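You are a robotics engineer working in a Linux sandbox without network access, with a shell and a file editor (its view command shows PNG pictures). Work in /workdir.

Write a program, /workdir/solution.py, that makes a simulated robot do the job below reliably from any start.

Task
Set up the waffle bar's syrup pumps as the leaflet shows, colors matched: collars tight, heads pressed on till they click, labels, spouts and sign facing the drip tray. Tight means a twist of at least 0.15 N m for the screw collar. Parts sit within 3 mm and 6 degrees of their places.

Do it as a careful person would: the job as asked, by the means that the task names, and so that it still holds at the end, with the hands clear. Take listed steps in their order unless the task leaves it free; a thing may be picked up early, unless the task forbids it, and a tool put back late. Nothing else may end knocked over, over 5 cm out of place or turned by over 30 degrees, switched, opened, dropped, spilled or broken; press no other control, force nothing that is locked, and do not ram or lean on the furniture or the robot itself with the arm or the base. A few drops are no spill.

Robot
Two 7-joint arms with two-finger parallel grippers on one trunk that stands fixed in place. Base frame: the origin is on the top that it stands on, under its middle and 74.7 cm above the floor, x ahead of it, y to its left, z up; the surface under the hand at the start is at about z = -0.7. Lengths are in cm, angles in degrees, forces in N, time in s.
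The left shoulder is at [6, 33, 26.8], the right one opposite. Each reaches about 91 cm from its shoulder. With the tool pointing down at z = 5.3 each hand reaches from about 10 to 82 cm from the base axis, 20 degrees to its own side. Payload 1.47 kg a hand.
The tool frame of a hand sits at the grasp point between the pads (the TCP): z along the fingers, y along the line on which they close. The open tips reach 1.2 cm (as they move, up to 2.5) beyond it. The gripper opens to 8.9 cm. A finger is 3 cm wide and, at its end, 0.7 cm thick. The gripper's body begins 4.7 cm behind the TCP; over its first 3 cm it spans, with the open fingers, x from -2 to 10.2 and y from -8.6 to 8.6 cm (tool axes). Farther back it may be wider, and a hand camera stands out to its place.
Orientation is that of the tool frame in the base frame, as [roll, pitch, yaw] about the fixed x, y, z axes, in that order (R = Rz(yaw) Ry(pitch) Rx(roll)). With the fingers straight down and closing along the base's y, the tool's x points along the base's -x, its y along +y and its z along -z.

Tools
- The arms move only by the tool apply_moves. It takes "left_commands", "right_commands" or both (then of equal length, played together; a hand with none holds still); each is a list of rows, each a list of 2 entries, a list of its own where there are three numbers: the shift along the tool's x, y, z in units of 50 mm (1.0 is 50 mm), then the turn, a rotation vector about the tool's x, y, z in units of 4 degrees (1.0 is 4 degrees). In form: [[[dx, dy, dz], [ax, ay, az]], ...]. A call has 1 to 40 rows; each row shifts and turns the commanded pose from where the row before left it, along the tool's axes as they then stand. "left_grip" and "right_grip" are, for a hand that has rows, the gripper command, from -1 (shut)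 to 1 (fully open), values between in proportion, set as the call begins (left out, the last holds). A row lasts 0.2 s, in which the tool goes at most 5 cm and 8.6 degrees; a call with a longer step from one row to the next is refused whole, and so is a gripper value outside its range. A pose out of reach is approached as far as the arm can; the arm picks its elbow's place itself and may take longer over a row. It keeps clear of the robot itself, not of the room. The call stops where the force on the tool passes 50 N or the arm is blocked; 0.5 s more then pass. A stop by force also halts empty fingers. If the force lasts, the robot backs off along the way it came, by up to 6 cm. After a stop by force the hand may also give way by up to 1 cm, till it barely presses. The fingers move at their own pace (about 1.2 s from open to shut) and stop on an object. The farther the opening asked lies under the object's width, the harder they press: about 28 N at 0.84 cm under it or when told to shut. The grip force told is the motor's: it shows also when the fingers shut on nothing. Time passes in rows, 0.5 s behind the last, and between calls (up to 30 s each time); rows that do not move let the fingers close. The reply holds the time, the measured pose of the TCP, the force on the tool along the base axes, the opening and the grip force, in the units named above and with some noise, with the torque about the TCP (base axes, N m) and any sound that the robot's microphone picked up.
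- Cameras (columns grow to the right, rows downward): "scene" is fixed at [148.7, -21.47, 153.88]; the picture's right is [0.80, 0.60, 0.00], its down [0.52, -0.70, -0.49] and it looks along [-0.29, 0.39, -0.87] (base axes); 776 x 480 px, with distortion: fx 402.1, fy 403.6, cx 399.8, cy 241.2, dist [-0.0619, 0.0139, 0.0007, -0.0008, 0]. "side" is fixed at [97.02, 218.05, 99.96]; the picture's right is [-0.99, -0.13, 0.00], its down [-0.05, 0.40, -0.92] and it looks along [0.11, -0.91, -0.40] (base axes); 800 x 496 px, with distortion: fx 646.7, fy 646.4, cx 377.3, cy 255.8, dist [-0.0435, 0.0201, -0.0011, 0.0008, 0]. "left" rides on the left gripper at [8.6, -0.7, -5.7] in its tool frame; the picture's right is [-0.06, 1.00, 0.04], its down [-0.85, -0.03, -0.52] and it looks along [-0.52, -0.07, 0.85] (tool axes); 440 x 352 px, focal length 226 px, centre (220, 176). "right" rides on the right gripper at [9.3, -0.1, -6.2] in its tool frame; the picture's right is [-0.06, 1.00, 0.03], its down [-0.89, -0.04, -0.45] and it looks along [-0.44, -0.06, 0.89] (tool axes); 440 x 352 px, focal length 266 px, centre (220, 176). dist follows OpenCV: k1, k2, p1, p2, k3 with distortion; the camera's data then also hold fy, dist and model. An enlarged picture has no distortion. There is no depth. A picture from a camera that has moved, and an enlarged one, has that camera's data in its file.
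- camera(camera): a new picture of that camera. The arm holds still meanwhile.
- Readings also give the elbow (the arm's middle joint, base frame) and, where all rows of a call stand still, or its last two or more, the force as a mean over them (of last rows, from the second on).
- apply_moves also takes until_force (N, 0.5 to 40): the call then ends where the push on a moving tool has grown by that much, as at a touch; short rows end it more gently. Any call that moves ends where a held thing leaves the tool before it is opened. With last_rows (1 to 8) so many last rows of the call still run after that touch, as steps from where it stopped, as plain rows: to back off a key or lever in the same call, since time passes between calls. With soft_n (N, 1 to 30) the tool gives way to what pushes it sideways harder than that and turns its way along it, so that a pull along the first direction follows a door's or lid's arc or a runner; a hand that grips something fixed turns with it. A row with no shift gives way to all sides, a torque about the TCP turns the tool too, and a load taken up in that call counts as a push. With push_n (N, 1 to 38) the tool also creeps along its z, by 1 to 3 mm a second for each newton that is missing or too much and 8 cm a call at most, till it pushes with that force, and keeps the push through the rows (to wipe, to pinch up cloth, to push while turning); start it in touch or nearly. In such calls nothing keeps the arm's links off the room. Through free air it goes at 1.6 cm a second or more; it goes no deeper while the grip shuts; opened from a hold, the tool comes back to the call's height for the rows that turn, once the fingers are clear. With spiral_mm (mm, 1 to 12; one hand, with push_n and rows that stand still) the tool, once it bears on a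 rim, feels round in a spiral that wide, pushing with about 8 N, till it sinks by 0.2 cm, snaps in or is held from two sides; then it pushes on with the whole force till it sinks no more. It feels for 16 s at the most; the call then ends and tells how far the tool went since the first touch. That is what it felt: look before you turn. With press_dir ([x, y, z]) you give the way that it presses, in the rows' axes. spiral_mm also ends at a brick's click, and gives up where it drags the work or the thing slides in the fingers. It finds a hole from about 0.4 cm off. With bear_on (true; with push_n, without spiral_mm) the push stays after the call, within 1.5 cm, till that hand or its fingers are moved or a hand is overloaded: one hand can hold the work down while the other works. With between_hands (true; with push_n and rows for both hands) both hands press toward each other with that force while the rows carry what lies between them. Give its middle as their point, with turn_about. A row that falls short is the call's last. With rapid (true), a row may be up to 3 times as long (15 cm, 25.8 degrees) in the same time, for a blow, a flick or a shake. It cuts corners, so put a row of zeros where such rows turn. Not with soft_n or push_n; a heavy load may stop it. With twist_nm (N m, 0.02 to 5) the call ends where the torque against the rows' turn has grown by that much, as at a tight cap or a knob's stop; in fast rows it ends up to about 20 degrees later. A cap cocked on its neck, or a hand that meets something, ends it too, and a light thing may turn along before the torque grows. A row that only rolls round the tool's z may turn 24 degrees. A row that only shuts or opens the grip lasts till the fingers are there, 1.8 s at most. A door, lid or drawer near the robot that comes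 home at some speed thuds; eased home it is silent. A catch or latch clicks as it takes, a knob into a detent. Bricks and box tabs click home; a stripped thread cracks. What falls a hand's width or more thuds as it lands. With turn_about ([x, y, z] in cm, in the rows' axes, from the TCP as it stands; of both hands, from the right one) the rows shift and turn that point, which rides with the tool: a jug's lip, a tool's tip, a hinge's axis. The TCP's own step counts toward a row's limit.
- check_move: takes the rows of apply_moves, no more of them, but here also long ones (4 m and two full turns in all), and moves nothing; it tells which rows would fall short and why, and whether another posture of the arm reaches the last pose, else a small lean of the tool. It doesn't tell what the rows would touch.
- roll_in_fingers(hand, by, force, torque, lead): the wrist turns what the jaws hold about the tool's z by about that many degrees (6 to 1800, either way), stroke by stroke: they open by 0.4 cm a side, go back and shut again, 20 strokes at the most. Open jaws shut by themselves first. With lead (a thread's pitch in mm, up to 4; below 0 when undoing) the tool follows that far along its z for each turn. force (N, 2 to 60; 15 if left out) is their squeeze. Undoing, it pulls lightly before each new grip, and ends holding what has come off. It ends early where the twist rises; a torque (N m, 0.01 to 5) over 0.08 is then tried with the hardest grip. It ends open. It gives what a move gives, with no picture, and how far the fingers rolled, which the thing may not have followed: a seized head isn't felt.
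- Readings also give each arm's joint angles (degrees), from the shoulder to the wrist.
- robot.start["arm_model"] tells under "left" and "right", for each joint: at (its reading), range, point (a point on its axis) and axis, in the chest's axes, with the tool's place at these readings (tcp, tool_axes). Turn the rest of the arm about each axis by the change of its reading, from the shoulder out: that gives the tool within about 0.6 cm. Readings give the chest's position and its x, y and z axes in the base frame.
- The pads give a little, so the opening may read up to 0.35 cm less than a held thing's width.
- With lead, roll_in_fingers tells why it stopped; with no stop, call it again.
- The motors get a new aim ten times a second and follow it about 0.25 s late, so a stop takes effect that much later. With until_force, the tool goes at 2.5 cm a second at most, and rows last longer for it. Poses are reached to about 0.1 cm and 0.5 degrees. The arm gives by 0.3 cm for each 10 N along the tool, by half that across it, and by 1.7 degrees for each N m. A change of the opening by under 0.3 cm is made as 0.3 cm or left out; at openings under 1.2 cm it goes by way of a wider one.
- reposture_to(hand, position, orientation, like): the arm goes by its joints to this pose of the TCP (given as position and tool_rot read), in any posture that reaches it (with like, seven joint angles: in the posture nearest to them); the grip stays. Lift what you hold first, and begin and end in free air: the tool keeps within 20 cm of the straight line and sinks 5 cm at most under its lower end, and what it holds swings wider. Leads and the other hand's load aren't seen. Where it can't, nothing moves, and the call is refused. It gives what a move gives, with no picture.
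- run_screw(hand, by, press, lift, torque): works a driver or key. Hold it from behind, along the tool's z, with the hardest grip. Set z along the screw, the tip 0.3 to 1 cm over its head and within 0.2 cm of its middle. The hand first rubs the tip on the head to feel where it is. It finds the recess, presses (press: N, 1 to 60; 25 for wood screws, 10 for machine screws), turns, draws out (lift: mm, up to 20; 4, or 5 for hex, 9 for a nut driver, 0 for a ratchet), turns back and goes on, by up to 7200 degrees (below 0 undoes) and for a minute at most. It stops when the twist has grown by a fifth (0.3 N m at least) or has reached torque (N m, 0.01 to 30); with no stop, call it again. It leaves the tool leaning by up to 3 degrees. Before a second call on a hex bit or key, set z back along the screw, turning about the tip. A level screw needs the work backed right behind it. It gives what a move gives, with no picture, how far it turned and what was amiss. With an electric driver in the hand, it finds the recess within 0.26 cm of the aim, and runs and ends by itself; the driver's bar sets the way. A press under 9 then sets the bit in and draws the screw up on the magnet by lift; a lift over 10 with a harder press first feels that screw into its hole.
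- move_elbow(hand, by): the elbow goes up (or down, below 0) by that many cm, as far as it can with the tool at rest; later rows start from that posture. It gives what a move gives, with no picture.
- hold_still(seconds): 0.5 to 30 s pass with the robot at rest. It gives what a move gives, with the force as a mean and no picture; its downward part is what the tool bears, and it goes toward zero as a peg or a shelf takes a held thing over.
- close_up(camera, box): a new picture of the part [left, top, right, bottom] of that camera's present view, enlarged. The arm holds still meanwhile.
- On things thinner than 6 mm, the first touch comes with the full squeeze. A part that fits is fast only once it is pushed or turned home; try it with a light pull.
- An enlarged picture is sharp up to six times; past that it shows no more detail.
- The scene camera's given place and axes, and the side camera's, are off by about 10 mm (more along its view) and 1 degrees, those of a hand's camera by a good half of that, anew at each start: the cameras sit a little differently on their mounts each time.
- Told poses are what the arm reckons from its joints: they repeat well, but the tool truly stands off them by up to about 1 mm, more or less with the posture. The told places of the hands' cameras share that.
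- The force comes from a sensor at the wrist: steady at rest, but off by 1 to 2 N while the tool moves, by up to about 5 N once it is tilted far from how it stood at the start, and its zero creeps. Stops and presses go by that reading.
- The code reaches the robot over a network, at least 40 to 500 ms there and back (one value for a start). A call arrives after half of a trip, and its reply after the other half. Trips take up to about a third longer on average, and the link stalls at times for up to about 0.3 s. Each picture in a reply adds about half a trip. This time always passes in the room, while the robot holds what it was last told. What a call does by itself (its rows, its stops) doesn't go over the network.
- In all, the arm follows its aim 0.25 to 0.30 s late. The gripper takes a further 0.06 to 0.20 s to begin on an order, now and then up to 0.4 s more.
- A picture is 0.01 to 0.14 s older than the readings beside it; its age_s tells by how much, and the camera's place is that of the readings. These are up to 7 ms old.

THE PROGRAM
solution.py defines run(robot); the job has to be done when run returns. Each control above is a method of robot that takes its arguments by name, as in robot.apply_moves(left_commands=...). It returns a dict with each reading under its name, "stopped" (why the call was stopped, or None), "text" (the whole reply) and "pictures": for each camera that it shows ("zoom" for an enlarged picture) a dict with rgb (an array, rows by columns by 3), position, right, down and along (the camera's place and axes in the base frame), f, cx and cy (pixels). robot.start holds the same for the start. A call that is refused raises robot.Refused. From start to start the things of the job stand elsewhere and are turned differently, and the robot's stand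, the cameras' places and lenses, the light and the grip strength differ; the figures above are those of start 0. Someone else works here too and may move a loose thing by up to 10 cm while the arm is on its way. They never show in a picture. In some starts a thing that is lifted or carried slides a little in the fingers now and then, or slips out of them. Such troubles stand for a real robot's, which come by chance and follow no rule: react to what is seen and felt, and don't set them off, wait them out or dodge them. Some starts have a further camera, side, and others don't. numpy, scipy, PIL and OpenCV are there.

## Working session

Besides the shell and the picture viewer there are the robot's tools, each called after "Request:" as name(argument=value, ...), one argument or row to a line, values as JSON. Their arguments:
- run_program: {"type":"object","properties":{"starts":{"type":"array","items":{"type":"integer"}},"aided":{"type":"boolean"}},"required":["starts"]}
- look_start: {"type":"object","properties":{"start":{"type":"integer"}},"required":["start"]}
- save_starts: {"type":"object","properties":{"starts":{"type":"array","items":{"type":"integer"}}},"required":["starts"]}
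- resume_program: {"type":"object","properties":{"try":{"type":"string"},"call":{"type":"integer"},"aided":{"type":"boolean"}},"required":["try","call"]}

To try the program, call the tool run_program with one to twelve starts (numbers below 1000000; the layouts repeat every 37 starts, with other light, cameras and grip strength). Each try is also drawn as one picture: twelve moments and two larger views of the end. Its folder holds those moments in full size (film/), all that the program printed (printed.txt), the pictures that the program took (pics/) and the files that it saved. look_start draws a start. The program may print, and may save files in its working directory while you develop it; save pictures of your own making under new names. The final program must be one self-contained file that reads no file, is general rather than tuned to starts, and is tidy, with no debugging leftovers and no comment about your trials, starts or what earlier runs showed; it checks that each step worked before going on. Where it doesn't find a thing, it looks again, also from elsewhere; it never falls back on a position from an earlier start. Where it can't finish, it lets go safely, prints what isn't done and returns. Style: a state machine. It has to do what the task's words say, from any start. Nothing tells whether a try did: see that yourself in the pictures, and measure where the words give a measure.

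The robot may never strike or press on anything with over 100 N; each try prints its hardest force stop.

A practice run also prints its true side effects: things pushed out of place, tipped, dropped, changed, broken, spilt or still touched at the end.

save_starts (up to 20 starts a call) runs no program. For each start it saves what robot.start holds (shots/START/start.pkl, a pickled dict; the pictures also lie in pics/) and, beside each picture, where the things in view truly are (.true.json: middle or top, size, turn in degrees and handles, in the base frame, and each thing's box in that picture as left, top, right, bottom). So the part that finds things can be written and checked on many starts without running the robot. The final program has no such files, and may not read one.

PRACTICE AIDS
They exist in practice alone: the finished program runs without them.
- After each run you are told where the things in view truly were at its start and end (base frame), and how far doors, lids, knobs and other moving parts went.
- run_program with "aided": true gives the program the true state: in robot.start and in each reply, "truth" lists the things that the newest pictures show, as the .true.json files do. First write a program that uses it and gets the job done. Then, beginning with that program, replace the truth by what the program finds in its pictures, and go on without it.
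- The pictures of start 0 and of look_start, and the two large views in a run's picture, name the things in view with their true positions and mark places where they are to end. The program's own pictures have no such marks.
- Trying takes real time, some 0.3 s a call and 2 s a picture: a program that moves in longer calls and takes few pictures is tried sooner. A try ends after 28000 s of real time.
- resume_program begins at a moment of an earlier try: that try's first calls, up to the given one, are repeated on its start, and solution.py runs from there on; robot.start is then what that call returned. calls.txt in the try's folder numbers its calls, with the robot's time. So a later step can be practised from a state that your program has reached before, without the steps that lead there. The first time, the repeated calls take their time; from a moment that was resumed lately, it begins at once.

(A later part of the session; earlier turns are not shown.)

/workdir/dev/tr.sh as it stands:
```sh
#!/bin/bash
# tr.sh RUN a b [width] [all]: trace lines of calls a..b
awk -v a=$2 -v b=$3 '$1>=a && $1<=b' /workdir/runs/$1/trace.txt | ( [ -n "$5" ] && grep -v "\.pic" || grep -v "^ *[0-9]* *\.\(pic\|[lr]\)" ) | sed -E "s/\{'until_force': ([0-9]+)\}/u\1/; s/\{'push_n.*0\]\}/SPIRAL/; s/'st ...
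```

Request:
run_program(
  starts=[307,308,310,311,312,314,316,317,318,319,321,323],
  aided=true,
)

```text
start 307: the program ran to its end; ended at 1425 s after 681 calls; force stops 0; side effects: none; picture: runs/030_start307/film.png
truly, at the start (base frame, cm): maple syrup crock middle [37.8, -22.0, 4.7], turned -175.0 degrees; blueberry syrup crock middle [49.9, -33.0, 4.7], turned 91.0 degrees; strawberry syrup crock middle [40.0, -41.3, 4.2], turned -11.0 degrees; pump barrel middle [32.5, 45.7, 0.4], turned 111.0 degrees; pump barrel middle [51.5, 46.2, 1.0], turned -20.0 degrees; pump barrel middle [50.9, 37.0, 1.2], turned -35.0 degrees; long drip tray middle [60.8, -22.4, 1.1], turned 91.0 degrees; drip grate middle [60.4, 6.6, 0.9], turned 91.0 degrees; waffle bar sign middle [40.4, -31.2, 5.6], turned -89.0 degrees; screw collar middle [43.5, 24.9, 1.0], turned 144.0 degrees; screw collar middle [60.8, 41.7, 1.0], turned -67.0 degrees; screw collar middle [59.7, 48.0, 0.2], turned 142.0 degrees; orange pump head middle [35.0, 34.6, 1.4], turned 36.0 degrees; blue pump head middle [38.1, 43.3, 1.4], turned 173.0 degrees; red pump head middle [65.8, 25.6, 1.4], turned 89.0 degrees; syrup caddy middle [44.2, 4.1, 2.1], turned 91.0 degrees
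truly, at the end (base frame, cm): maple syrup crock middle [40.7, -8.2, 5.9], turned 91.0 degrees; blueberry syrup crock middle [40.4, 0.2, 5.9], turned 91.0 degrees; strawberry syrup crock middle [40.3, 8.8, 5.9], turned 91.0 degrees; pump barrel middle [40.3, 8.8, 8.9], turned 29.0 degrees; pump barrel middle [40.5, 0.3, 8.9], turned -24.0 degrees; pump barrel middle [40.7, -8.2, 8.9], turned 116.0 degrees; long drip tray middle [48.5, 0.5, 1.8], turned -89.0 degrees; drip grate middle [48.6, 0.4, 2.8], turned 91.0 degrees; waffle bar sign middle [40.3, 17.0, 7.0], turned 91.0 degrees; screw collar middle [40.4, 0.2, 10.3], turned 142.0 degrees; screw collar middle [40.7, -8.2, 10.3], turned 98.0 degrees; screw collar middle [40.3, 8.8, 10.3], turned 7.0 degrees; orange pump head middle [42.7, -8.2, 13.8], turned 91.0 degrees; blue pump head middle [42.5, 0.3, 13.8], turned 91.0 degrees; red pump head middle [42.3, 8.9, 13.9], turned 92.0 degrees
grate: the part slipped out of the fingers
The syrup pumps are set up.
mem 253 calls 681 pics 205 real 2415s cpu 179s

start 308: the program ran to its end; ended at 1608 s after 752 calls; force stops 1, the hardest at 50 N; side effects: none; picture: runs/030_start308/film.png
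truly, at the start (base frame, cm): maple syrup crock middle [36.5, -34.3, 4.4], turned 41.0 degrees; blueberry syrup crock middle [40.8, -49.2, 4.1], turned -174.0 degrees; strawberry syrup crock middle [52.8, -32.8, 4.5], turned 89.0 degrees; pump barrel middle [35.9, 18.5, 0.5], turned 143.0 degrees; pump barrel middle [57.3, 30.8, 1.1], turned 76.0 degrees; pump barrel middle [60.4, 38.4, 0.3], turned -33.0 degrees; long drip tray middle [63.9, -31.4, 0.9], turned 89.0 degrees; drip grate middle [64.2, -2.4, 0.7], turned 89.0 degrees; waffle bar sign middle [43.3, -39.7, 5.4], turned -91.0 degrees; screw collar middle [70.3, 7.5, 0.8], turned -157.0 degrees; screw collar middle [52.3, 22.4, 0.8], turned 5.0 degrees; screw collar middle [52.2, 34.8, 0.8], turned -26.0 degrees; orange pump head middle [43.4, 37.6, 0.5], turned 7.0 degrees; blue pump head middle [69.7, 24.2, 1.3], turned -141.0 degrees; red pump head middle [60.5, 18.1, 1.3], turned -133.0 degrees; syrup bar leaflet middle [22.5, -0.3, 12.5], turned 97.0 degrees
truly, at the end (base frame, cm): maple syrup crock middle [44.0, -16.8, 5.7], turned 89.0 degrees; blueberry syrup crock middle [44.2, -8.3, 5.7], turned 90.0 degrees; strawberry syrup crock middle [44.3, 0.3, 5.7], turned 90.0 degrees; pump barrel middle [44.2, -8.3, 8.7], turned 162.0 degrees; pump barrel middle [44.0, -16.8, 8.7], turned -51.0 degrees; pump barrel middle [44.3, 0.3, 8.7], turned 36.0 degrees; long drip tray middle [52.1, -8.4, 1.6], turned 89.0 degrees; drip grate middle [52.2, -8.3, 2.6], turned -91.0 degrees; waffle bar sign middle [44.4, 8.5, 6.8], turned 90.0 degrees; screw collar middle [44.3, 0.3, 10.1], turned 172.0 degrees; screw collar middle [44.2, -8.3, 10.1], turned 62.0 degrees; screw collar middle [44.0, -16.8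, 10.1], turned 134.0 degrees; orange pump head middle [46.0, -16.8, 13.6], turned 89.0 degrees; blue pump head middle [46.2, -8.3, 13.6], turned 90.0 degrees; red pump head middle [46.3, 0.2, 13.7], turned 90.0 degrees
red pump's crock: the part slipped out of the fingers
red pump's crock: the part slipped out of the fingers
blue pump's head: the part is not where it was
blue pump's head: there is no way to grasp the part
blue pump's head: there is no way to grasp the part
The syrup pumps are set up.
mem 250 calls 752 pics 220 real 2626s cpu 169s

start 310: the program ran to its end; ended at 1477 s after 689 calls; force stops 0; side effects: none; picture: runs/030_start310/film.png
truly, at the start (base frame, cm): maple syrup crock middle [39.2, -17.3, 5.2], turned -102.0 degrees; blueberry syrup crock middle [39.3, -38.0, 4.8], turned 29.0 degrees; strawberry syrup crock middle [34.1, -25.1, 4.9], turned 175.0 degrees; pump barrel middle [55.2, 27.2, 1.8], turned -107.0 degrees; pump barrel middle [55.0, 43.0, 1.8], turned -80.0 degrees; pump barrel middle [52.1, 53.3, 1.0], turned 21.0 degrees; long drip tray middle [66.2, -22.0, 1.6], turned -98.0 degrees; drip grate middle [64.0, 8.2, 1.4], turned 86.0 degrees; waffle bar sign middle [41.1, -27.9, 6.1], turned -94.0 degrees; screw collar middle [70.4, 38.0, 1.5], turned -50.0 degrees; screw collar middle [43.0, 46.0, 1.5], turned -34.0 degrees; screw collar middle [52.7, 34.4, 1.5], turned 23.0 degrees; orange pump head middle [40.6, 38.7, 2.0], turned -38.0 degrees; blue pump head middle [64.4, 44.7, 2.0], turned 31.0 degrees; red pump head middle [39.6, 32.1, 1.2], turned 71.0 degrees; syrup bar leaflet middle [21.1, 5.0, 13.2], turned 83.0 degrees
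truly, at the end (base frame, cm): maple syrup crock middle [43.2, -4.9, 6.4], turned 85.0 degrees; blueberry syrup crock middle [43.7, 3.4, 6.4], turned 86.0 degrees; strawberry syrup crock middle [44.3, 12.1, 6.4], turned 87.0 degrees; pump barrel middle [43.7, 3.5, 9.4], turned -57.0 degrees; pump barrel middle [43.1, -4.9, 9.4], turned -43.0 degrees; pump barrel middle [44.3, 12.0, 9.4], turned -54.0 degrees; long drip tray middle [51.6, 2.9, 2.3], turned -94.0 degrees; drip grate middle [51.6, 3.0, 3.3], turned 86.0 degrees; waffle bar sign middle [44.7, 20.2, 7.5], turned 86.0 degrees; screw collar middle [43.2, -4.9, 10.8], turned -146.0 degrees; screw collar middle [44.3, 12.1, 10.8], turned -135.0 degrees; screw collar middle [43.7, 3.4, 10.8], turned -129.0 degrees; orange pump head middle [45.1, -5.1, 14.3], turned 87.0 degrees; blue pump head middle [45.7, 3.4, 14.3], turned 86.0 degrees; red pump head middle [46.3, 11.9, 14.4], turned 86.0 degrees; folded orange t-shirt middle [39.9, 51.2, -13.6]
red pump's barrel: the part slipped out of the fingers
orange pump's head: the part does not sit right
The syrup pumps are set up.
mem 251 calls 689 pics 211 real 2343s cpu 167s

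start 311: the program ran to its end; ended at 1379 s after 673 calls; force stops 0; side effects: none; picture: runs/030_start311/film.png
truly, at the start (base frame, cm): maple syrup crock middle [41.7, -25.0, 5.0], turned 93.0 degrees; blueberry syrup crock middle [55.9, -47.1, 4.2], turned -71.0 degrees; strawberry syrup crock middle [33.6, -38.2, 4.7], turned -146.0 degrees; pump barrel middle [68.6, 26.3, 1.6], turned 38.0 degrees; pump barrel middle [64.6, 36.6, 1.6], turned -135.0 degrees; pump barrel middle [52.7, 33.3, 1.6], turned -133.0 degrees; long drip tray middle [62.2, -28.5, 1.4], turned 90.0 degrees; drip grate middle [62.2, 0.5, 1.2], turned 90.0 degrees; waffle bar sign middle [41.7, -37.0, 5.9], turned -91.0 degrees; screw collar middle [50.8, 18.5, 1.3], turned -107.0 degrees; screw collar middle [55.6, 43.9, 0.5], turned 137.0 degrees; screw collar middle [41.0, 37.6, 1.3], turned -101.0 degrees; orange pump head middle [68.6, -5.4, 1.8], turned 0.0 degrees; blue pump head middle [49.1, 41.7, 1.0], turned 14.0 degrees; red pump head middle [45.9, 24.5, 1.8], turned 168.0 degrees; syrup bar leaflet middle [19.1, 1.1, 13.0], turned 98.0 degrees
truly, at the end (base frame, cm): maple syrup crock middle [42.2, -13.9, 6.2], turned 90.0 degrees; blueberry syrup crock middle [42.2, -5.6, 6.2], turned 91.0 degrees; strawberry syrup crock middle [42.3, 3.0, 6.2], turned 91.0 degrees; pump barrel middle [42.2, 2.9, 9.2], turned -71.0 degrees; pump barrel middle [42.2, -5.6, 9.2], turned 138.0 degrees; pump barrel middle [42.2, -14.0, 9.2], turned -23.0 degrees; long drip tray middle [50.2, -5.6, 2.1], turned -90.0 degrees; drip grate middle [50.3, -5.7, 3.1], turned 90.0 degrees; waffle bar sign middle [42.2, 11.2, 7.3], turned 90.0 degrees; screw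 collar middle [42.2, -13.9, 10.6], turned 122.0 degrees; screw collar middle [42.3, 3.0, 10.6], turned -9.0 degrees; screw collar middle [42.2, -5.6, 10.6], turned 113.0 degrees; orange pump head middle [44.2, -14.0, 14.1], turned 90.0 degrees; blue pump head middle [44.2, -5.6, 14.1], turned 91.0 degrees; red pump head middle [44.2, 2.9, 14.1], turned 90.0 degrees; folded orange t-shirt middle [39.1, 42.2, -11.8]
orange pump's collar: the part slipped out of the fingers
The syrup pumps are set up.
mem 253 calls 673 pics 196 real 2350s cpu 155s

start 312: the program ran to its end; ended at 1484 s after 664 calls; force stops 0; side effects: none; picture: runs/030_start312/film.png
truly, at the start (base frame, cm): maple syrup crock middle [40.0, -29.7, 5.0], turned -156.0 degrees; blueberry syrup crock middle [67.7, -30.2, 5.0], turned 80.0 degrees; strawberry syrup crock middle [36.3, -50.0, 4.7], turned -77.0 degrees; pump barrel middle [44.7, 15.1, 1.6], turned 122.0 degrees; pump barrel middle [53.1, 22.5, 1.6], turned -15.0 degrees; pump barrel middle [31.6, 34.8, 0.8], turned 120.0 degrees; long drip tray middle [61.8, -32.0, 1.4], turned 92.0 degrees; drip grate middle [60.7, -3.0, 1.2], turned 92.0 degrees; waffle bar sign middle [41.7, -41.2, 5.9], turned -88.0 degrees; screw collar middle [66.2, 25.2, 1.3], turned -124.0 degrees; screw collar middle [58.5, 22.4, 1.3], turned -7.0 degrees; screw collar middle [38.1, 32.3, 1.3], turned 10.0 degrees; orange pump head middle [46.7, 31.9, 1.8], turned -41.0 degrees; blue pump head middle [61.6, 31.5, 1.8], turned -129.0 degrees; red pump head middle [66.0, 7.4, 1.8], turned -143.0 degrees; syrup caddy middle [44.7, -5.8, 2.4], turned 92.0 degrees
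truly, at the end (base frame, cm): maple syrup crock middle [41.2, -18.3, 6.2], turned 93.0 degrees; blueberry syrup crock middle [40.9, -9.8, 6.2], turned 92.0 degrees; strawberry syrup crock middle [40.7, -1.3, 6.2], turned 93.0 degrees; pump barrel middle [40.9, -9.9, 9.2], turned -61.0 degrees; pump barrel middle [41.2, -18.3, 9.2], turned -30.0 degrees; pump barrel middle [40.7, -1.2, 9.2], turned -69.0 degrees; long drip tray middle [48.9, -9.4, 2.1], turned -88.0 degrees; drip grate middle [49.0, -9.5, 3.1], turned 92.0 degrees; waffle bar sign middle [40.4, 7.0, 7.3], turned 92.0 degrees; screw collar middle [40.9, -9.8, 10.6], turned 149.0 degrees; screw collar middle [40.7, -1.3, 10.6], turned 78.0 degrees; screw collar middle [41.2, -18.3, 10.6], turned 42.0 degrees; orange pump head middle [43.2, -18.2, 14.1], turned 93.0 degrees; blue pump head middle [42.9, -9.9, 14.1], turned 91.0 degrees; red pump head middle [42.7, -1.2, 14.1], turned 91.0 degrees
orange pump's crock: the part is not where it was
The syrup pumps are set up.
mem 253 calls 664 pics 196 real 2483s cpu 149s

start 314: the program ran to its end; ended at 544 s after 284 calls; force stops 0; side effects: none; picture: runs/030_start314/film.png
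truly, at the start (base frame, cm): maple syrup crock middle [40.2, -22.1, 5.3], turned -65.0 degrees; blueberry syrup crock middle [52.9, -32.7, 5.3], turned 96.0 degrees; strawberry syrup crock middle [32.9, -35.2, 4.5], turned 2.0 degrees; pump barrel middle [31.1, 30.7, 1.5], turned -71.0 degrees; pump barrel middle [37.2, 30.5, 5.9], turned -84.0 degrees; pump barrel middle [36.9, 46.1, 1.2], turned -166.0 degrees; long drip tray middle [62.8, -21.2, 1.7], turned 96.0 degrees; drip grate middle [60.0, 7.6, 1.5], turned 96.0 degrees; waffle bar sign middle [43.2, -31.7, 6.2], turned -84.0 degrees; screw collar middle [53.0, 27.7, 1.6], turned 32.0 degrees; screw collar middle [44.6, 36.7, 1.6], turned -167.0 degrees; screw collar middle [43.0, 46.2, 0.8], turned 104.0 degrees; orange pump head middle [30.1, 38.4, 2.0], turned -123.0 degrees; blue pump head middle [54.1, 42.8, 2.0], turned -91.0 degrees; red pump head middle [67.4, 25.3, 2.0], turned 86.0 degrees; syrup caddy middle [44.2, 3.8, 2.7], turned 96.0 degrees
truly, at the end (base frame, cm): maple syrup crock middle [41.6, -8.8, 6.5], turned 95.0 degrees; blueberry syrup crock middle [40.8, -0.3, 6.5], turned 96.0 degrees; strawberry syrup crock middle [38.4, -35.9, 4.1], turned -4.0 degrees; pump barrel middle [31.1, 30.7, 1.5], turned -71.0 degrees; pump barrel middle [37.2, 30.6, 5.9], turned -84.0 degrees; pump barrel middle [36.9, 46.1, 1.2], turned -166.0 degrees; long drip tray middle [48.7, 0.4, 2.4], turned 96.0 degrees; drip grate middle [48.6, 0.5, 3.4], turned 96.0 degrees; waffle bar sign middle [44.1, -31.4, 6.1], turned -84.0 degrees; screw collar middle [53.0, 27.7, 1.6], turned 32.0 degrees; screw collar middle [44.6, 36.7, 1.6], turned -167.0 degrees; screw collar middle [43.0, 46.2,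 0.8], turned 104.0 degrees; orange pump head middle [30.1, 38.4, 2.0], turned -123.0 degrees; blue pump head middle [54.1, 42.8, 2.0], turned -91.0 degrees; red pump head middle [67.4, 25.3, 2.0], turned 86.0 degrees
grate: the part is not where it was
red pump's crock: the part slipped out of the fingers
red pump's crock: there is no way to grasp the part
red pump's crock: there is no way to grasp the part
red pump's crock: there is no way to grasp the part
red pump's crock: there is no way to grasp the part
red pump's crock: there is no way to grasp the part
red pump's crock: there is no way to grasp the part
red pump's crock: there is no way to grasp the part
red pump's crock: there is no way to grasp the part
Not done: red pump's crock, orange pump's barrel, blue pump's barrel, red pump's barrel, orange pump's collar, blue pump's collar, red pump's collar, orange pump's head, blue pump's head, red pump's head, sign.
mem 253 calls 284 pics 109 real 997s cpu 142s

start 316: the program ran to its end; ended at 1276 s after 642 calls; force stops 0; side effects: none; picture: runs/030_start316/film.png
truly, at the start (base frame, cm): maple syrup crock middle [38.3, -20.8, 5.0], turned -80.0 degrees; blueberry syrup crock middle [49.2, -32.5, 5.0], turned 94.0 degrees; strawberry syrup crock middle [67.2, -20.5, 5.0], turned -66.0 degrees; pump barrel middle [35.4, 24.7, 5.6], turned -134.0 degrees; pump barrel middle [50.9, 38.1, 1.5], turned -123.0 degrees; pump barrel middle [31.1, 34.3, 1.5], turned -94.0 degrees; long drip tray middle [59.4, -21.2, 1.4], turned 94.0 degrees; drip grate middle [57.2, 7.8, 1.2], turned 94.0 degrees; waffle bar sign middle [39.6, -31.2, 5.9], turned -86.0 degrees; screw collar middle [41.4, 25.0, 1.3], turned 31.0 degrees; screw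 collar middle [30.5, 27.4, 1.3], turned -77.0 degrees; screw collar middle [53.5, 42.2, 1.3], turned -17.0 degrees; orange pump head middle [42.0, 44.7, 0.9], turned -15.0 degrees; blue pump head middle [34.2, 45.8, 0.9], turned -30.0 degrees; red pump head middle [57.5, 30.0, 1.7], turned 96.0 degrees; syrup caddy middle [41.3, 4.3, 2.4], turned 94.0 degrees
truly, at the end (base frame, cm): maple syrup crock middle [38.4, -8.3, 6.2], turned 95.0 degrees; blueberry syrup crock middle [37.7, 0.2, 6.2], turned 94.0 degrees; strawberry syrup crock middle [37.1, 8.7, 6.2], turned 96.0 degrees; pump barrel middle [38.4, -8.3, 9.2], turned -43.0 degrees; pump barrel middle [37.1, 8.7, 9.2], turned -3.0 degrees; pump barrel middle [37.7, 0.2, 9.2], turned -113.0 degrees; long drip tray middle [45.6, 0.9, 2.1], turned -85.0 degrees; drip grate middle [45.6, 0.9, 3.1], turned 94.0 degrees; waffle bar sign middle [36.4, 16.9, 7.3], turned 94.0 degrees; screw collar middle [38.4, -8.3, 10.5], turned 57.0 degrees; screw collar middle [37.7, 0.2, 10.5], turned 104.0 degrees; screw collar middle [37.1, 8.7, 10.5], turned -8.0 degrees; orange pump head middle [40.4, -8.2, 14.1], turned 95.0 degrees; blue pump head middle [39.7, 0.3, 14.2], turned 94.0 degrees; red pump head middle [39.1, 8.9, 14.1], turned 95.0 degrees; folded orange t-shirt middle [27.2, 49.0, -11.9]
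The syrup pumps are set up.
mem 253 calls 642 pics 192 real 2228s cpu 161s

start 317: the program ran to its end; ended at 1983 s after 781 calls; force stops 0; side effects: none; picture: runs/030_start317/film.png
truly, at the start (base frame, cm): maple syrup crock middle [28.6, -31.1, 4.3], turned -93.0 degrees; blueberry syrup crock middle [47.2, -50.2, 3.9], turned -51.0 degrees; strawberry syrup crock middle [30.2, -46.9, 4.2], turned 165.0 degrees; pump barrel middle [69.5, 12.7, 1.2], turned -33.0 degrees; pump barrel middle [61.1, 22.0, 1.3], turned 103.0 degrees; pump barrel middle [48.8, 22.2, 1.3], turned 111.0 degrees; long drip tray middle [57.4, -32.0, 1.1], turned 83.0 degrees; drip grate middle [60.9, -3.2, 0.9], turned 83.0 degrees; waffle bar sign middle [36.0, -37.9, 5.6], turned -97.0 degrees; screw collar middle [50.1, 18.3, 1.0], turned -45.0 degrees; screw collar middle [45.3, 40.4, 0.2], turned -32.0 degrees; screw collar middle [55.0, 29.4, 1.0], turned -7.0 degrees; orange pump head middle [60.1, 39.5, 0.6], turned 70.0 degrees; blue pump head middle [59.1, 17.0, 1.4], turned 97.0 degrees; red pump head middle [67.8, 29.8, 1.4], turned 16.0 degrees; syrup bar leaflet middle [18.9, 3.9, 12.6], turned 79.0 degrees
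truly, at the end (base frame, cm): maple syrup crock middle [39.3, -15.3, 5.9], turned 83.0 degrees; blueberry syrup crock middle [40.3, -6.8, 5.9], turned 83.0 degrees; strawberry syrup crock middle [41.3, 1.7, 5.9], turned 84.0 degrees; pump barrel middle [40.3, -6.8, 8.9], turned -75.0 degrees; pump barrel middle [41.3, 1.6, 8.9], turned -41.0 degrees; pump barrel middle [39.3, -15.2, 8.9], turned -26.0 degrees; long drip tray middle [48.3, -7.7, 1.8], turned 83.0 degrees; drip grate middle [48.2, -7.7, 2.8], turned -97.0 degrees; waffle bar sign middle [36.0, -37.9, 5.6], turned -97.0 degrees; screw collar middle [39.3, -15.3, 10.3], turned -89.0 degrees; screw collar middle [41.3, 1.7, 10.3], turned 65.0 degrees; screw collar middle [40.3, -6.8, 10.3], turned 88.0 degrees; orange pump head middle [41.3, -15.5, 13.8], turned 82.0 degrees; blue pump head middle [42.3, -7.0, 13.9], turned 83.0 degrees; red pump head middle [60.9, 28.4, 1.1], turned 17.0 degrees
blue pump's collar: the fingers met something
Not done: red pump's head, sign.
mem 254 calls 781 pics 215 real 2905s cpu 180s

start 318: the program ran to its end; ended at 1290 s after 653 calls; force stops 1, the hardest at 50 N; side effects: none; picture: runs/030_start318/film.png
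truly, at the start (base frame, cm): maple syrup crock middle [32.2, -30.8, 4.1], turned -89.0 degrees; blueberry syrup crock middle [33.8, -41.8, 4.5], turned -176.0 degrees; strawberry syrup crock middle [40.9, -21.8, 4.9], turned 80.0 degrees; pump barrel middle [35.2, 21.7, 0.7], turned 49.0 degrees; pump barrel middle [56.0, 44.5, 0.7], turned -49.0 degrees; pump barrel middle [41.5, 37.8, 1.5], turned -100.0 degrees; long drip tray middle [65.5, -32.0, 1.3], turned -89.0 degrees; drip grate middle [62.6, 2.6, 1.1], turned 89.0 degrees; waffle bar sign middle [41.4, -34.5, 5.8], turned -91.0 degrees; screw collar middle [35.7, 41.2, 0.8], turned -65.0 degrees; screw collar middle [41.8, 44.4, 0.4], turned -72.0 degrees; screw collar middle [61.0, 38.8, 1.2], turned 143.0 degrees; orange pump head middle [57.9, 19.3, 1.6], turned 76.0 degrees; blue pump head middle [47.9, 46.5, 0.8], turned 165.0 degrees; red pump head middle [56.7, 28.8, 1.6], turned -118.0 degrees; syrup caddy middle [46.4, 0.6, 2.3], turned 89.0 degrees
truly, at the end (base frame, cm): maple syrup crock middle [42.4, -11.6, 6.1], turned 90.0 degrees; blueberry syrup crock middle [42.5, -3.0, 6.1], turned 89.0 degrees; strawberry syrup crock middle [42.8, 5.4, 6.1], turned 89.0 degrees; pump barrel middle [42.5, -3.0, 9.1], turned -162.0 degrees; pump barrel middle [42.8, 5.4, 9.1], turned 13.0 degrees; pump barrel middle [42.4, -11.6, 9.1], turned -22.0 degrees; long drip tray middle [50.5, -3.2, 2.0], turned -91.0 degrees; drip grate middle [50.6, -3.2, 3.0], turned 89.0 degrees; waffle bar sign middle [42.8, 13.6, 7.2], turned 89.0 degrees; screw collar middle [42.5, -3.0, 10.5], turned -33.0 degrees; screw collar middle [42.8, 5.4, 10.5], turned -39.0 degrees; screw collar middle [42.4, -11.6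, 10.5], turned 146.0 degrees; orange pump head middle [44.4, -11.7, 14.0], turned 90.0 degrees; blue pump head middle [44.4, -3.0, 14.0], turned 90.0 degrees; red pump head middle [44.8, 5.4, 14.0], turned 89.0 degrees
The syrup pumps are set up.
mem 254 calls 653 pics 193 real 2170s cpu 131s

start 319: the program ran to its end; ended at 1494 s after 671 calls; force stops 0; side effects: none; picture: runs/030_start319/film.png
truly, at the start (base frame, cm): maple syrup crock middle [36.5, -18.1, 5.0], turned -3.0 degrees; blueberry syrup crock middle [69.0, -22.9, 5.0], turned 3.0 degrees; strawberry syrup crock middle [35.6, -41.2, 4.6], turned 51.0 degrees; pump barrel middle [49.9, 25.1, 1.6], turned 2.0 degrees; pump barrel middle [46.5, 50.5, 0.8], turned 59.0 degrees; pump barrel middle [32.3, 32.1, 1.0], turned 37.0 degrees; long drip tray middle [61.8, -22.8, 1.4], turned 91.0 degrees; drip grate middle [61.1, 6.2, 1.2], turned 91.0 degrees; waffle bar sign middle [41.5, -31.8, 5.9], turned -89.0 degrees; screw collar middle [62.0, 23.7, 1.3], turned 109.0 degrees; screw collar middle [40.4, 43.5, 1.3], turned 48.0 degrees; screw collar middle [44.8, 31.6, 1.3], turned -103.0 degrees; orange pump head middle [53.1, 32.8, 1.8], turned -100.0 degrees; blue pump head middle [61.5, 48.3, 1.0], turned 138.0 degrees; red pump head middle [65.7, 37.6, 1.8], turned 140.0 degrees; syrup caddy middle [45.0, 3.6, 2.4], turned 91.0 degrees
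truly, at the end (base frame, cm): maple syrup crock middle [41.6, -8.9, 6.2], turned 91.0 degrees; blueberry syrup crock middle [41.3, -0.3, 6.2], turned 92.0 degrees; strawberry syrup crock middle [41.1, 8.1, 6.2], turned 91.0 degrees; pump barrel middle [41.6, -8.9, 9.2], turned 130.0 degrees; pump barrel middle [41.3, -0.4, 9.2], turned 73.0 degrees; pump barrel middle [41.1, 8.1, 9.2], turned 174.0 degrees; long drip tray middle [49.3, -0.1, 2.1], turned -89.0 degrees; drip grate middle [49.4, 0.0, 3.1], turned 91.0 degrees; waffle bar sign middle [40.8, 16.4, 7.3], turned 91.0 degrees; screw collar middle [41.1, 8.1, 10.6], turned 51.0 degrees; screw collar middle [41.6, -8.9, 10.6], turned -85.0 degrees; screw collar middle [41.3, -0.3, 10.6], turned -117.0 degrees; orange pump head middle [43.6, -8.9, 14.1], turned 91.0 degrees; blue pump head middle [43.3, -0.3, 14.1], turned 93.0 degrees; red pump head middle [43.1, 8.2, 14.1], turned 91.0 degrees; folded orange t-shirt middle [35.2, 47.8, -13.8]
blue pump's barrel: the part slipped out of the fingers
The syrup pumps are set up.
mem 250 calls 671 pics 197 real 2442s cpu 145s

start 321: the program ran to its end; ended at 1654 s after 752 calls; force stops 0; side effects: none; picture: runs/030_start321/film.png
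truly, at the start (base frame, cm): maple syrup crock middle [52.6, -41.2, 4.4], turned 120.0 degrees; blueberry syrup crock middle [53.5, -32.4, 5.2], turned 93.0 degrees; strawberry syrup crock middle [32.8, -21.7, 4.4], turned 77.0 degrees; pump barrel middle [33.5, 24.3, 1.0], turned -11.0 degrees; pump barrel middle [59.3, 46.0, 1.4], turned -167.0 degrees; pump barrel middle [49.8, 38.2, 1.8], turned -93.0 degrees; long drip tray middle [64.0, -21.4, 1.6], turned 93.0 degrees; drip grate middle [62.6, 7.6, 1.4], turned 93.0 degrees; waffle bar sign middle [44.0, -30.9, 6.1], turned -85.0 degrees; screw collar middle [34.0, 30.9, 1.2], turned -29.0 degrees; screw collar middle [62.2, 33.4, 1.5], turned -146.0 degrees; screw collar middle [40.2, 41.7, 1.5], turned 142.0 degrees; orange pump head middle [49.1, 32.0, 2.0], turned 39.0 degrees; blue pump head middle [53.2, 44.6, 2.0], turned 157.0 degrees; red pump head middle [66.4, 42.9, 2.0], turned 86.0 degrees; syrup caddy middle [46.6, 4.6, 2.6], turned 93.0 degrees
truly, at the end (base frame, cm): maple syrup crock middle [43.4, -7.9, 6.4], turned 94.0 degrees; blueberry syrup crock middle [43.0, 0.5, 6.4], turned 93.0 degrees; strawberry syrup crock middle [42.5, 9.1, 6.4], turned 95.0 degrees; pump barrel middle [42.6, 9.1, 9.4], turned -150.0 degrees; pump barrel middle [43.0, 0.6, 9.4], turned -28.0 degrees; pump barrel middle [43.4, -7.9, 9.4], turned -31.0 degrees; long drip tray middle [50.9, 1.1, 2.3], turned -87.0 degrees; drip grate middle [51.0, 1.2, 3.3], turned -87.0 degrees; waffle bar sign middle [42.0, 17.4, 7.5], turned 93.0 degrees; screw collar middle [42.5, 9.1, 10.8], turned 166.0 degrees; screw collar middle [43.0, 0.5, 10.8], turned 141.0 degrees; screw collar middle [43.4, -7.9, 10.8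], turned -158.0 degrees; orange pump head middle [45.4, -7.8, 14.3], turned 93.0 degrees; blue pump head middle [45.0, 0.7, 14.3], turned 93.0 degrees; red pump head middle [44.5, 9.2, 14.4], turned 92.0 degrees
red pump's crock: the part slipped out of the fingers
blue pump's collar: the part is not where it was
blue pump's head: the part does not sit right
red pump's head: the part is not where it was
red pump's head: the part is not where it was
The syrup pumps are set up.
mem 250 calls 752 pics 225 real 2531s cpu 170s

start 323: the program ran to its end; ended at 1405 s after 663 calls; force stops 1, the hardest at 50 N; side effects: none; picture: runs/030_start323/film.png
truly, at the start (base frame, cm): maple syrup crock middle [34.8, -40.2, 4.8], turned -116.0 degrees; blueberry syrup crock middle [30.9, -26.2, 4.3], turned 49.0 degrees; strawberry syrup crock middle [53.4, -44.8, 4.3], turned 35.0 degrees; pump barrel middle [36.1, 20.8, 1.6], turned -179.0 degrees; pump barrel middle [55.4, 33.1, 1.6], turned 74.0 degrees; pump barrel middle [33.4, 43.6, 0.8], turned 78.0 degrees; long drip tray middle [62.0, -25.2, 1.5], turned 92.0 degrees; drip grate middle [65.7, 4.5, 1.3], turned -86.0 degrees; waffle bar sign middle [41.7, -34.3, 6.0], turned -88.0 degrees; screw collar middle [43.8, 23.8, 1.4], turned 120.0 degrees; screw collar middle [47.6, 30.5, 1.4], turned -100.0 degrees; screw collar middle [35.8, 39.0, 1.4], turned -110.0 degrees; orange pump head middle [45.9, 42.3, 1.0], turned 86.0 degrees; blue pump head middle [57.5, 38.8, 1.8], turned 115.0 degrees; red pump head middle [68.3, 28.0, 1.0], turned -138.0 degrees; syrup caddy middle [45.2, 1.1, 2.5], turned 92.0 degrees
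truly, at the end (base frame, cm): maple syrup crock middle [41.7, -11.4, 6.3], turned 92.0 degrees; blueberry syrup crock middle [41.5, -2.9, 6.3], turned 92.0 degrees; strawberry syrup crock middle [41.2, 5.7, 6.3], turned 93.0 degrees; pump barrel middle [41.7, -11.3, 9.3], turned -22.0 degrees; pump barrel middle [41.4, -2.9, 9.3], turned -33.0 degrees; pump barrel middle [41.2, 5.6, 9.3], turned -21.0 degrees; long drip tray middle [49.4, -2.5, 2.2], turned 92.0 degrees; drip grate middle [49.5, -2.4, 3.2], turned -88.0 degrees; waffle bar sign middle [40.9, 14.0, 7.4], turned 92.0 degrees; screw collar middle [41.2, 5.7, 10.6], turned 117.0 degrees; screw collar middle [41.5, -2.9, 10.6], turned 127.0 degrees; screw collar middle [41.7, -11.4, 10.6], turned 96.0 degrees; orange pump head middle [43.7, -11.3, 14.2], turned 92.0 degrees; blue pump head middle [43.4, -2.8, 14.2], turned 91.0 degrees; red pump head middle [43.2, 5.7, 14.2], turned 93.0 degrees
The syrup pumps are set up.
mem 250 calls 663 pics 194 real 2443s cpu 211s
```

```bash
cd /workdir; rm -rf runs/022_* ; df -h . | tail -1; python dev/sum.py '030*' 30 | grep -v spiral | cut -c1-170; F='fit __init\|== choose\|fit pick\|marked\|== recover\|misfit'; n=$(grep -n "locate \[red pump's head" runs/030_start317/trace.txt | head -1 | awk '{print $2}'); dev/tr.sh 030_start317 $n $((n+62)) 150 | grep -v "$F"
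```

```text
/dev/vda        252G  7.8G   74G  10% /
# 030_start307 The syrup pumps are set up. mem 253 calls 681 pics 205 real 2415s cpu 179s
    99 grate/pick: {'stopped': 'the held thing left the tool'}
    99 grate/pick:  the part slipped out of the fingers
# 030_start308 The syrup pumps are set up. mem 250 calls 752 pics 220 real 2626s cpu 169s
    193 red crock/carry_over: {'stopped': 'the held thing left the tool'}
    193 red crock/carry_over:  the part slipped out of the fingers
    220 red crock/carry_over: {'stopped': 'the held thing left the tool'}
    220 red crock/carry_over:  the part slipped out of the fingers
    246 red crock: hand_over
    249 red crock:  SLID 0.36 0.61 vs grasp [-4.14  0.    3.46] [  0.  120.7  -0. ] ERR[ 0.01 -0.03  0.1 ] tilt 61.6/61 yaw 111.0
    551 orange head/press: {'stopped': 'the force on the tool passed its limit at 50 N (the readings are from after the stop)', 'heard': 'snap'}
    572 blue head/pick:  the part is not where it was
    586 blue head/plan:  there is no way to grasp the part
    592 blue head/plan:  there is no way to grasp the part
# 030_start310 The syrup pumps are set up. mem 251 calls 689 pics 211 real 2343s cpu 167s
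    64 tray:  SLID 0.6 0.76 vs grasp [ 0.06 -0.02  0.4 ] [ 0.  -0.8 -0.7] ERR[-0.04  0.06 -0.07] tilt 0.6/1 yaw -94.0
    301 red barrel/carry_over: {'stopped': 'the held thing left the tool'}
    301 red barrel/carry_over:  the part slipped out of the fingers
    332 red barrel:  SLID 0.24 0.42 vs grasp [-0.27  0.03  0.13] [ 0.1  0.4 -1.2] ERR[-0.16 -0.03  0.01] tilt 0.7/2 yaw -85.0
    486 orange head:  SLID 0.2 0.42 vs grasp [-0.08  0.    0.03] [ 0.  -1.4 -0. ] ERR[-0.15 -0.26 -0.14] tilt 1.4/1 yaw 94.0
    512 orange head/check:  the part does not sit right
# 030_start311 The syrup pumps are set up. mem 253 calls 673 pics 196 real 2350s cpu 155s
    297 red barrel/carry_over: REFUSED 8.  23.   3.  97.  57. 110.  50.] it found no way there; nothing moved
    334 orange collar/carry_over: {'stopped': 'the held thing left the tool'}
    334 orange collar/carry_over:  the part slipped out of the fingers
# 030_start312 The syrup pumps are set up. mem 253 calls 664 pics 196 real 2483s cpu 149s
    120 orange crock/pick:  the part is not where it was
# 030_start314 Not done: red pump's crock, orange pump's barrel, blue pump's barrel, red pump's barrel, orange pump's collar, blue pump's collar, red pump's collar, orang
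    99 grate/pick:  the part is not where it was
    225 red crock/carry_over: {'stopped': 'the held thing left the tool'}
    225 red crock/carry_over:  the part slipped out of the fingers
    241 red crock/plan:  there is no way to grasp the part
    247 red crock/plan:  there is no way to grasp the part
    253 red crock/plan:  there is no way to grasp the part
    259 red crock/plan:  there is no way to grasp the part
    265 red crock/plan:  there is no way to grasp the part
    271 red crock/plan:  there is no way to grasp the part
    277 red crock/plan:  there is no way to grasp the part
    283 red crock/plan:  there is no way to grasp the part
# 030_start316 The syrup pumps are set up. mem 253 calls 642 pics 192 real 2228s cpu 161s
# 030_start317 Not done: red pump's head, sign. mem 254 calls 781 pics 215 real 2905s cpu 180s
    366 blue collar/pick:  the fingers met something
    581 red head: put_down
    605 red head: put_down
    629 red head: put_down
    653 red head: put_down
    677 red head: put_down
    701 red head: put_down
    725 red head: put_down
    749 red head: put_down
    773 red head: put_down
# 030_start318 The syrup pumps are set up. mem 254 calls 653 pics 193 real 2170s cpu 131s
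    131 orange crock:  SLID 0.2 0.68 vs grasp [ 0.01 -0.    1.01] [ 0.1 -0.8 -0. ] ERR[0.04 0.09 0.03] tilt 0.6/0 yaw 89.0
    488 orange head/press: {'stopped': 'the force on the tool passed its limit at 50 N (the readings are from after the stop)', 'heard': 'snap'}
    518 blue head:  SLID 0.5 0.55 vs grasp [-0.15 -0.    0.05] [-0.1 -0.1 -0.2] ERR[-0.21  0.   -0.12] tilt 0.3/0 yaw 89.0
# 030_start319 The syrup pumps are set up. mem 250 calls 671 pics 197 real 2442s cpu 145s
    264 blue barrel/carry_over: {'stopped': 'the held thing left the tool'}
    264 blue barrel/carry_over:  the part slipped out of the fingers
# 030_start321 The syrup pumps are set up. mem 250 calls 752 pics 225 real 2531s cpu 170s
    195 red crock/carry_over: {'stopped': 'the held thing left the tool'}
    195 red crock/carry_over:  the part slipped out of the fingers
    293 blue barrel/carry_over: REFUSED 5.    2.  130.   79.   80. -134.] it found no way there; nothing moved
    299 blue barrel:  SLID 0.25 0.49 vs grasp [-0.13  0.01  0.06] [0.  1.9 0.3] ERR[-0.01 -0.07 -0.04] tilt 1.8/2 yaw -21.0
    332 red barrel: put_down
    423 blue collar/pick:  the part is not where it was
    628 blue head/check:  the part does not sit right
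    644 red head/pick:  the part is not where it was
    656 red head/pick:  the part is not where it was
# 030_start323 The syrup pumps are set up. mem 250 calls 663 pics 194 real 2443s cpu 211s
    498 orange head/press: {'stopped': 'the force on the tool passed its limit at 50 N (the readings are from after the stop)', 'heard': 'snap'}
 559 caddy 2 share 0.72 [-0.06 -0.01] 0.1 stray 0.09 ERR[-0.05 0.03 0. ] tilt 0.0/0 yaw 83.0
 559 search head blue [0.86] [40.27 -6.84 12.67] z[-0. 0.07 1. ] yaw82.1 ERR[-0.06 -0.03 0.05] tilt 3.8/1 yaw 83.0 0.1s
 559 refine head [40.3 -6.74 12.68] z[0. -0. 1.] yaw82.1 ERR[-0.02 -0.02 0.03] tilt 0.0/1 yaw 83.0
 559 == locate [red head] left 2255s
 565 search head red [0.99, 0.62, 0.15, 0.15] [61.24 29.71 1.32] z[0.87 -0.43 0.24] yaw13.5 ERR[-0.05 -0.03 0.15] tilt 76.2/75 yaw 11.0 1.0s
 571 search head red [0.89, 0.14] [61.22 29.69 1.32] z[0.89 -0.42 0.2 ] yaw17.6 ERR[-0.04 -0.04 0.11] tilt 78.7/75 yaw 11.0 0.9s
 571 refine head [61.22 29.69 1.32] z[0.89 -0.42 0.19] yaw18.0 ERR[-0.04 -0.05 0.11] tilt 78.8/75 yaw 11.0
 571 == plan [red head] left 2284s
 571 plan_pick left inf None None 0.0s
 571 plan_pick right inf None None 0.0s
 571 plan_pick left inf None None 0.0s
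 571 plan_pick left inf None None 0.1s
 571 plan_pick right inf None None 0.0s
 571 plan_pick left 8.3 [60.75 30.1 3.33] z[0.14 -0.16 -0.98] yaw-25.1 4.050000000000001 0.0s
 571 == pick [red head] left 2285s
 575 refine head [61.25 29.71 1.32] z[0.88 -0.42 0.2 ] yaw16.6 ERR[-0.03 -0.03 0.12] tilt 78.3/75 yaw 11.0
 581 == put_down [red head] left 2306s
 585 !l apply 21 u4 [59.95, 31.05, 3.36] [175.2, -11.9, -25.6] F [-0.7, 0.6, 0.3] w 1.88 {'TOUCH'}
 587 == locate [red head] left 2338s
 595 search head red [0.91, 0.58] [60.4 30.63 1.32] z[0.88 -0.41 0.22] yaw14.9 ERR[0.05 -0. 0.14] tilt 77.1/75 yaw 12.0 1.3s
 595 refine head [60.41 30.63 1.31] z[0.88 -0.42 0.23] yaw14.5 ERR[0.05 -0. 0.13] tilt 76.8/75 yaw 12.0
 595 == plan [red head] left 2355s
 595 plan_pick left inf None None 0.0s
 595 plan_pick right inf None None 0.0s
 595 plan_pick left inf None None 0.0s
 595 plan_pick left inf None None 0.1s
 595 plan_pick right inf None None 0.0s
 595 plan_pick left 8.3 [59.87 31.06 3.31] z[0.17 -0.16 -0.97] yaw-25.2 4.050000000000001 0.0s
 595 == pick [red head] left 2355s
 599 refine head [60.38 30.63 1.33] z[0.89 -0.41 0.21] yaw16.0 ERR[0.04 0. 0.14] tilt 77.9/75 yaw 12.0
 605 == put_down [red head] left 2380s
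 609 !l apply 21 u4 [59.99, 31.01, 3.37] [175.2, -12.2, -25.1] F [-0.3, 0.5, -0.5] w 1.88 {'TOUCH'}
 611 == locate [red head] left 2409s
 619 search head red [0.9, 0.56] [60.49 30.59 1.34] z[0.89 -0.41 0.21] yaw16.5 ERR[-0.05 0.06 0.15] tilt 77.8/75 yaw 12.0 1.3s
 619 refine head [60.49 30.59 1.34] z[0.89 -0.41 0.21] yaw16.4 ERR[-0.05 0.06 0.15] tilt 77.7/75 yaw 12.0
 619 == plan [red head] left 2428s
 619 plan_pick left inf None None 0.0s
 619 plan_pick right inf None None 0.0s
 619 plan_pick left inf None None 0.0s
 619 plan_pick left inf None None 0.1s
 619 plan_pick right inf None None 0.0s
 619 plan_pick left 8.3 [59.98 31.01 3.34] z[0.16 -0.16 -0.97] yaw-24.5 4.050000000000001 0.0s
 619 == pick [red head] left 2428s
```

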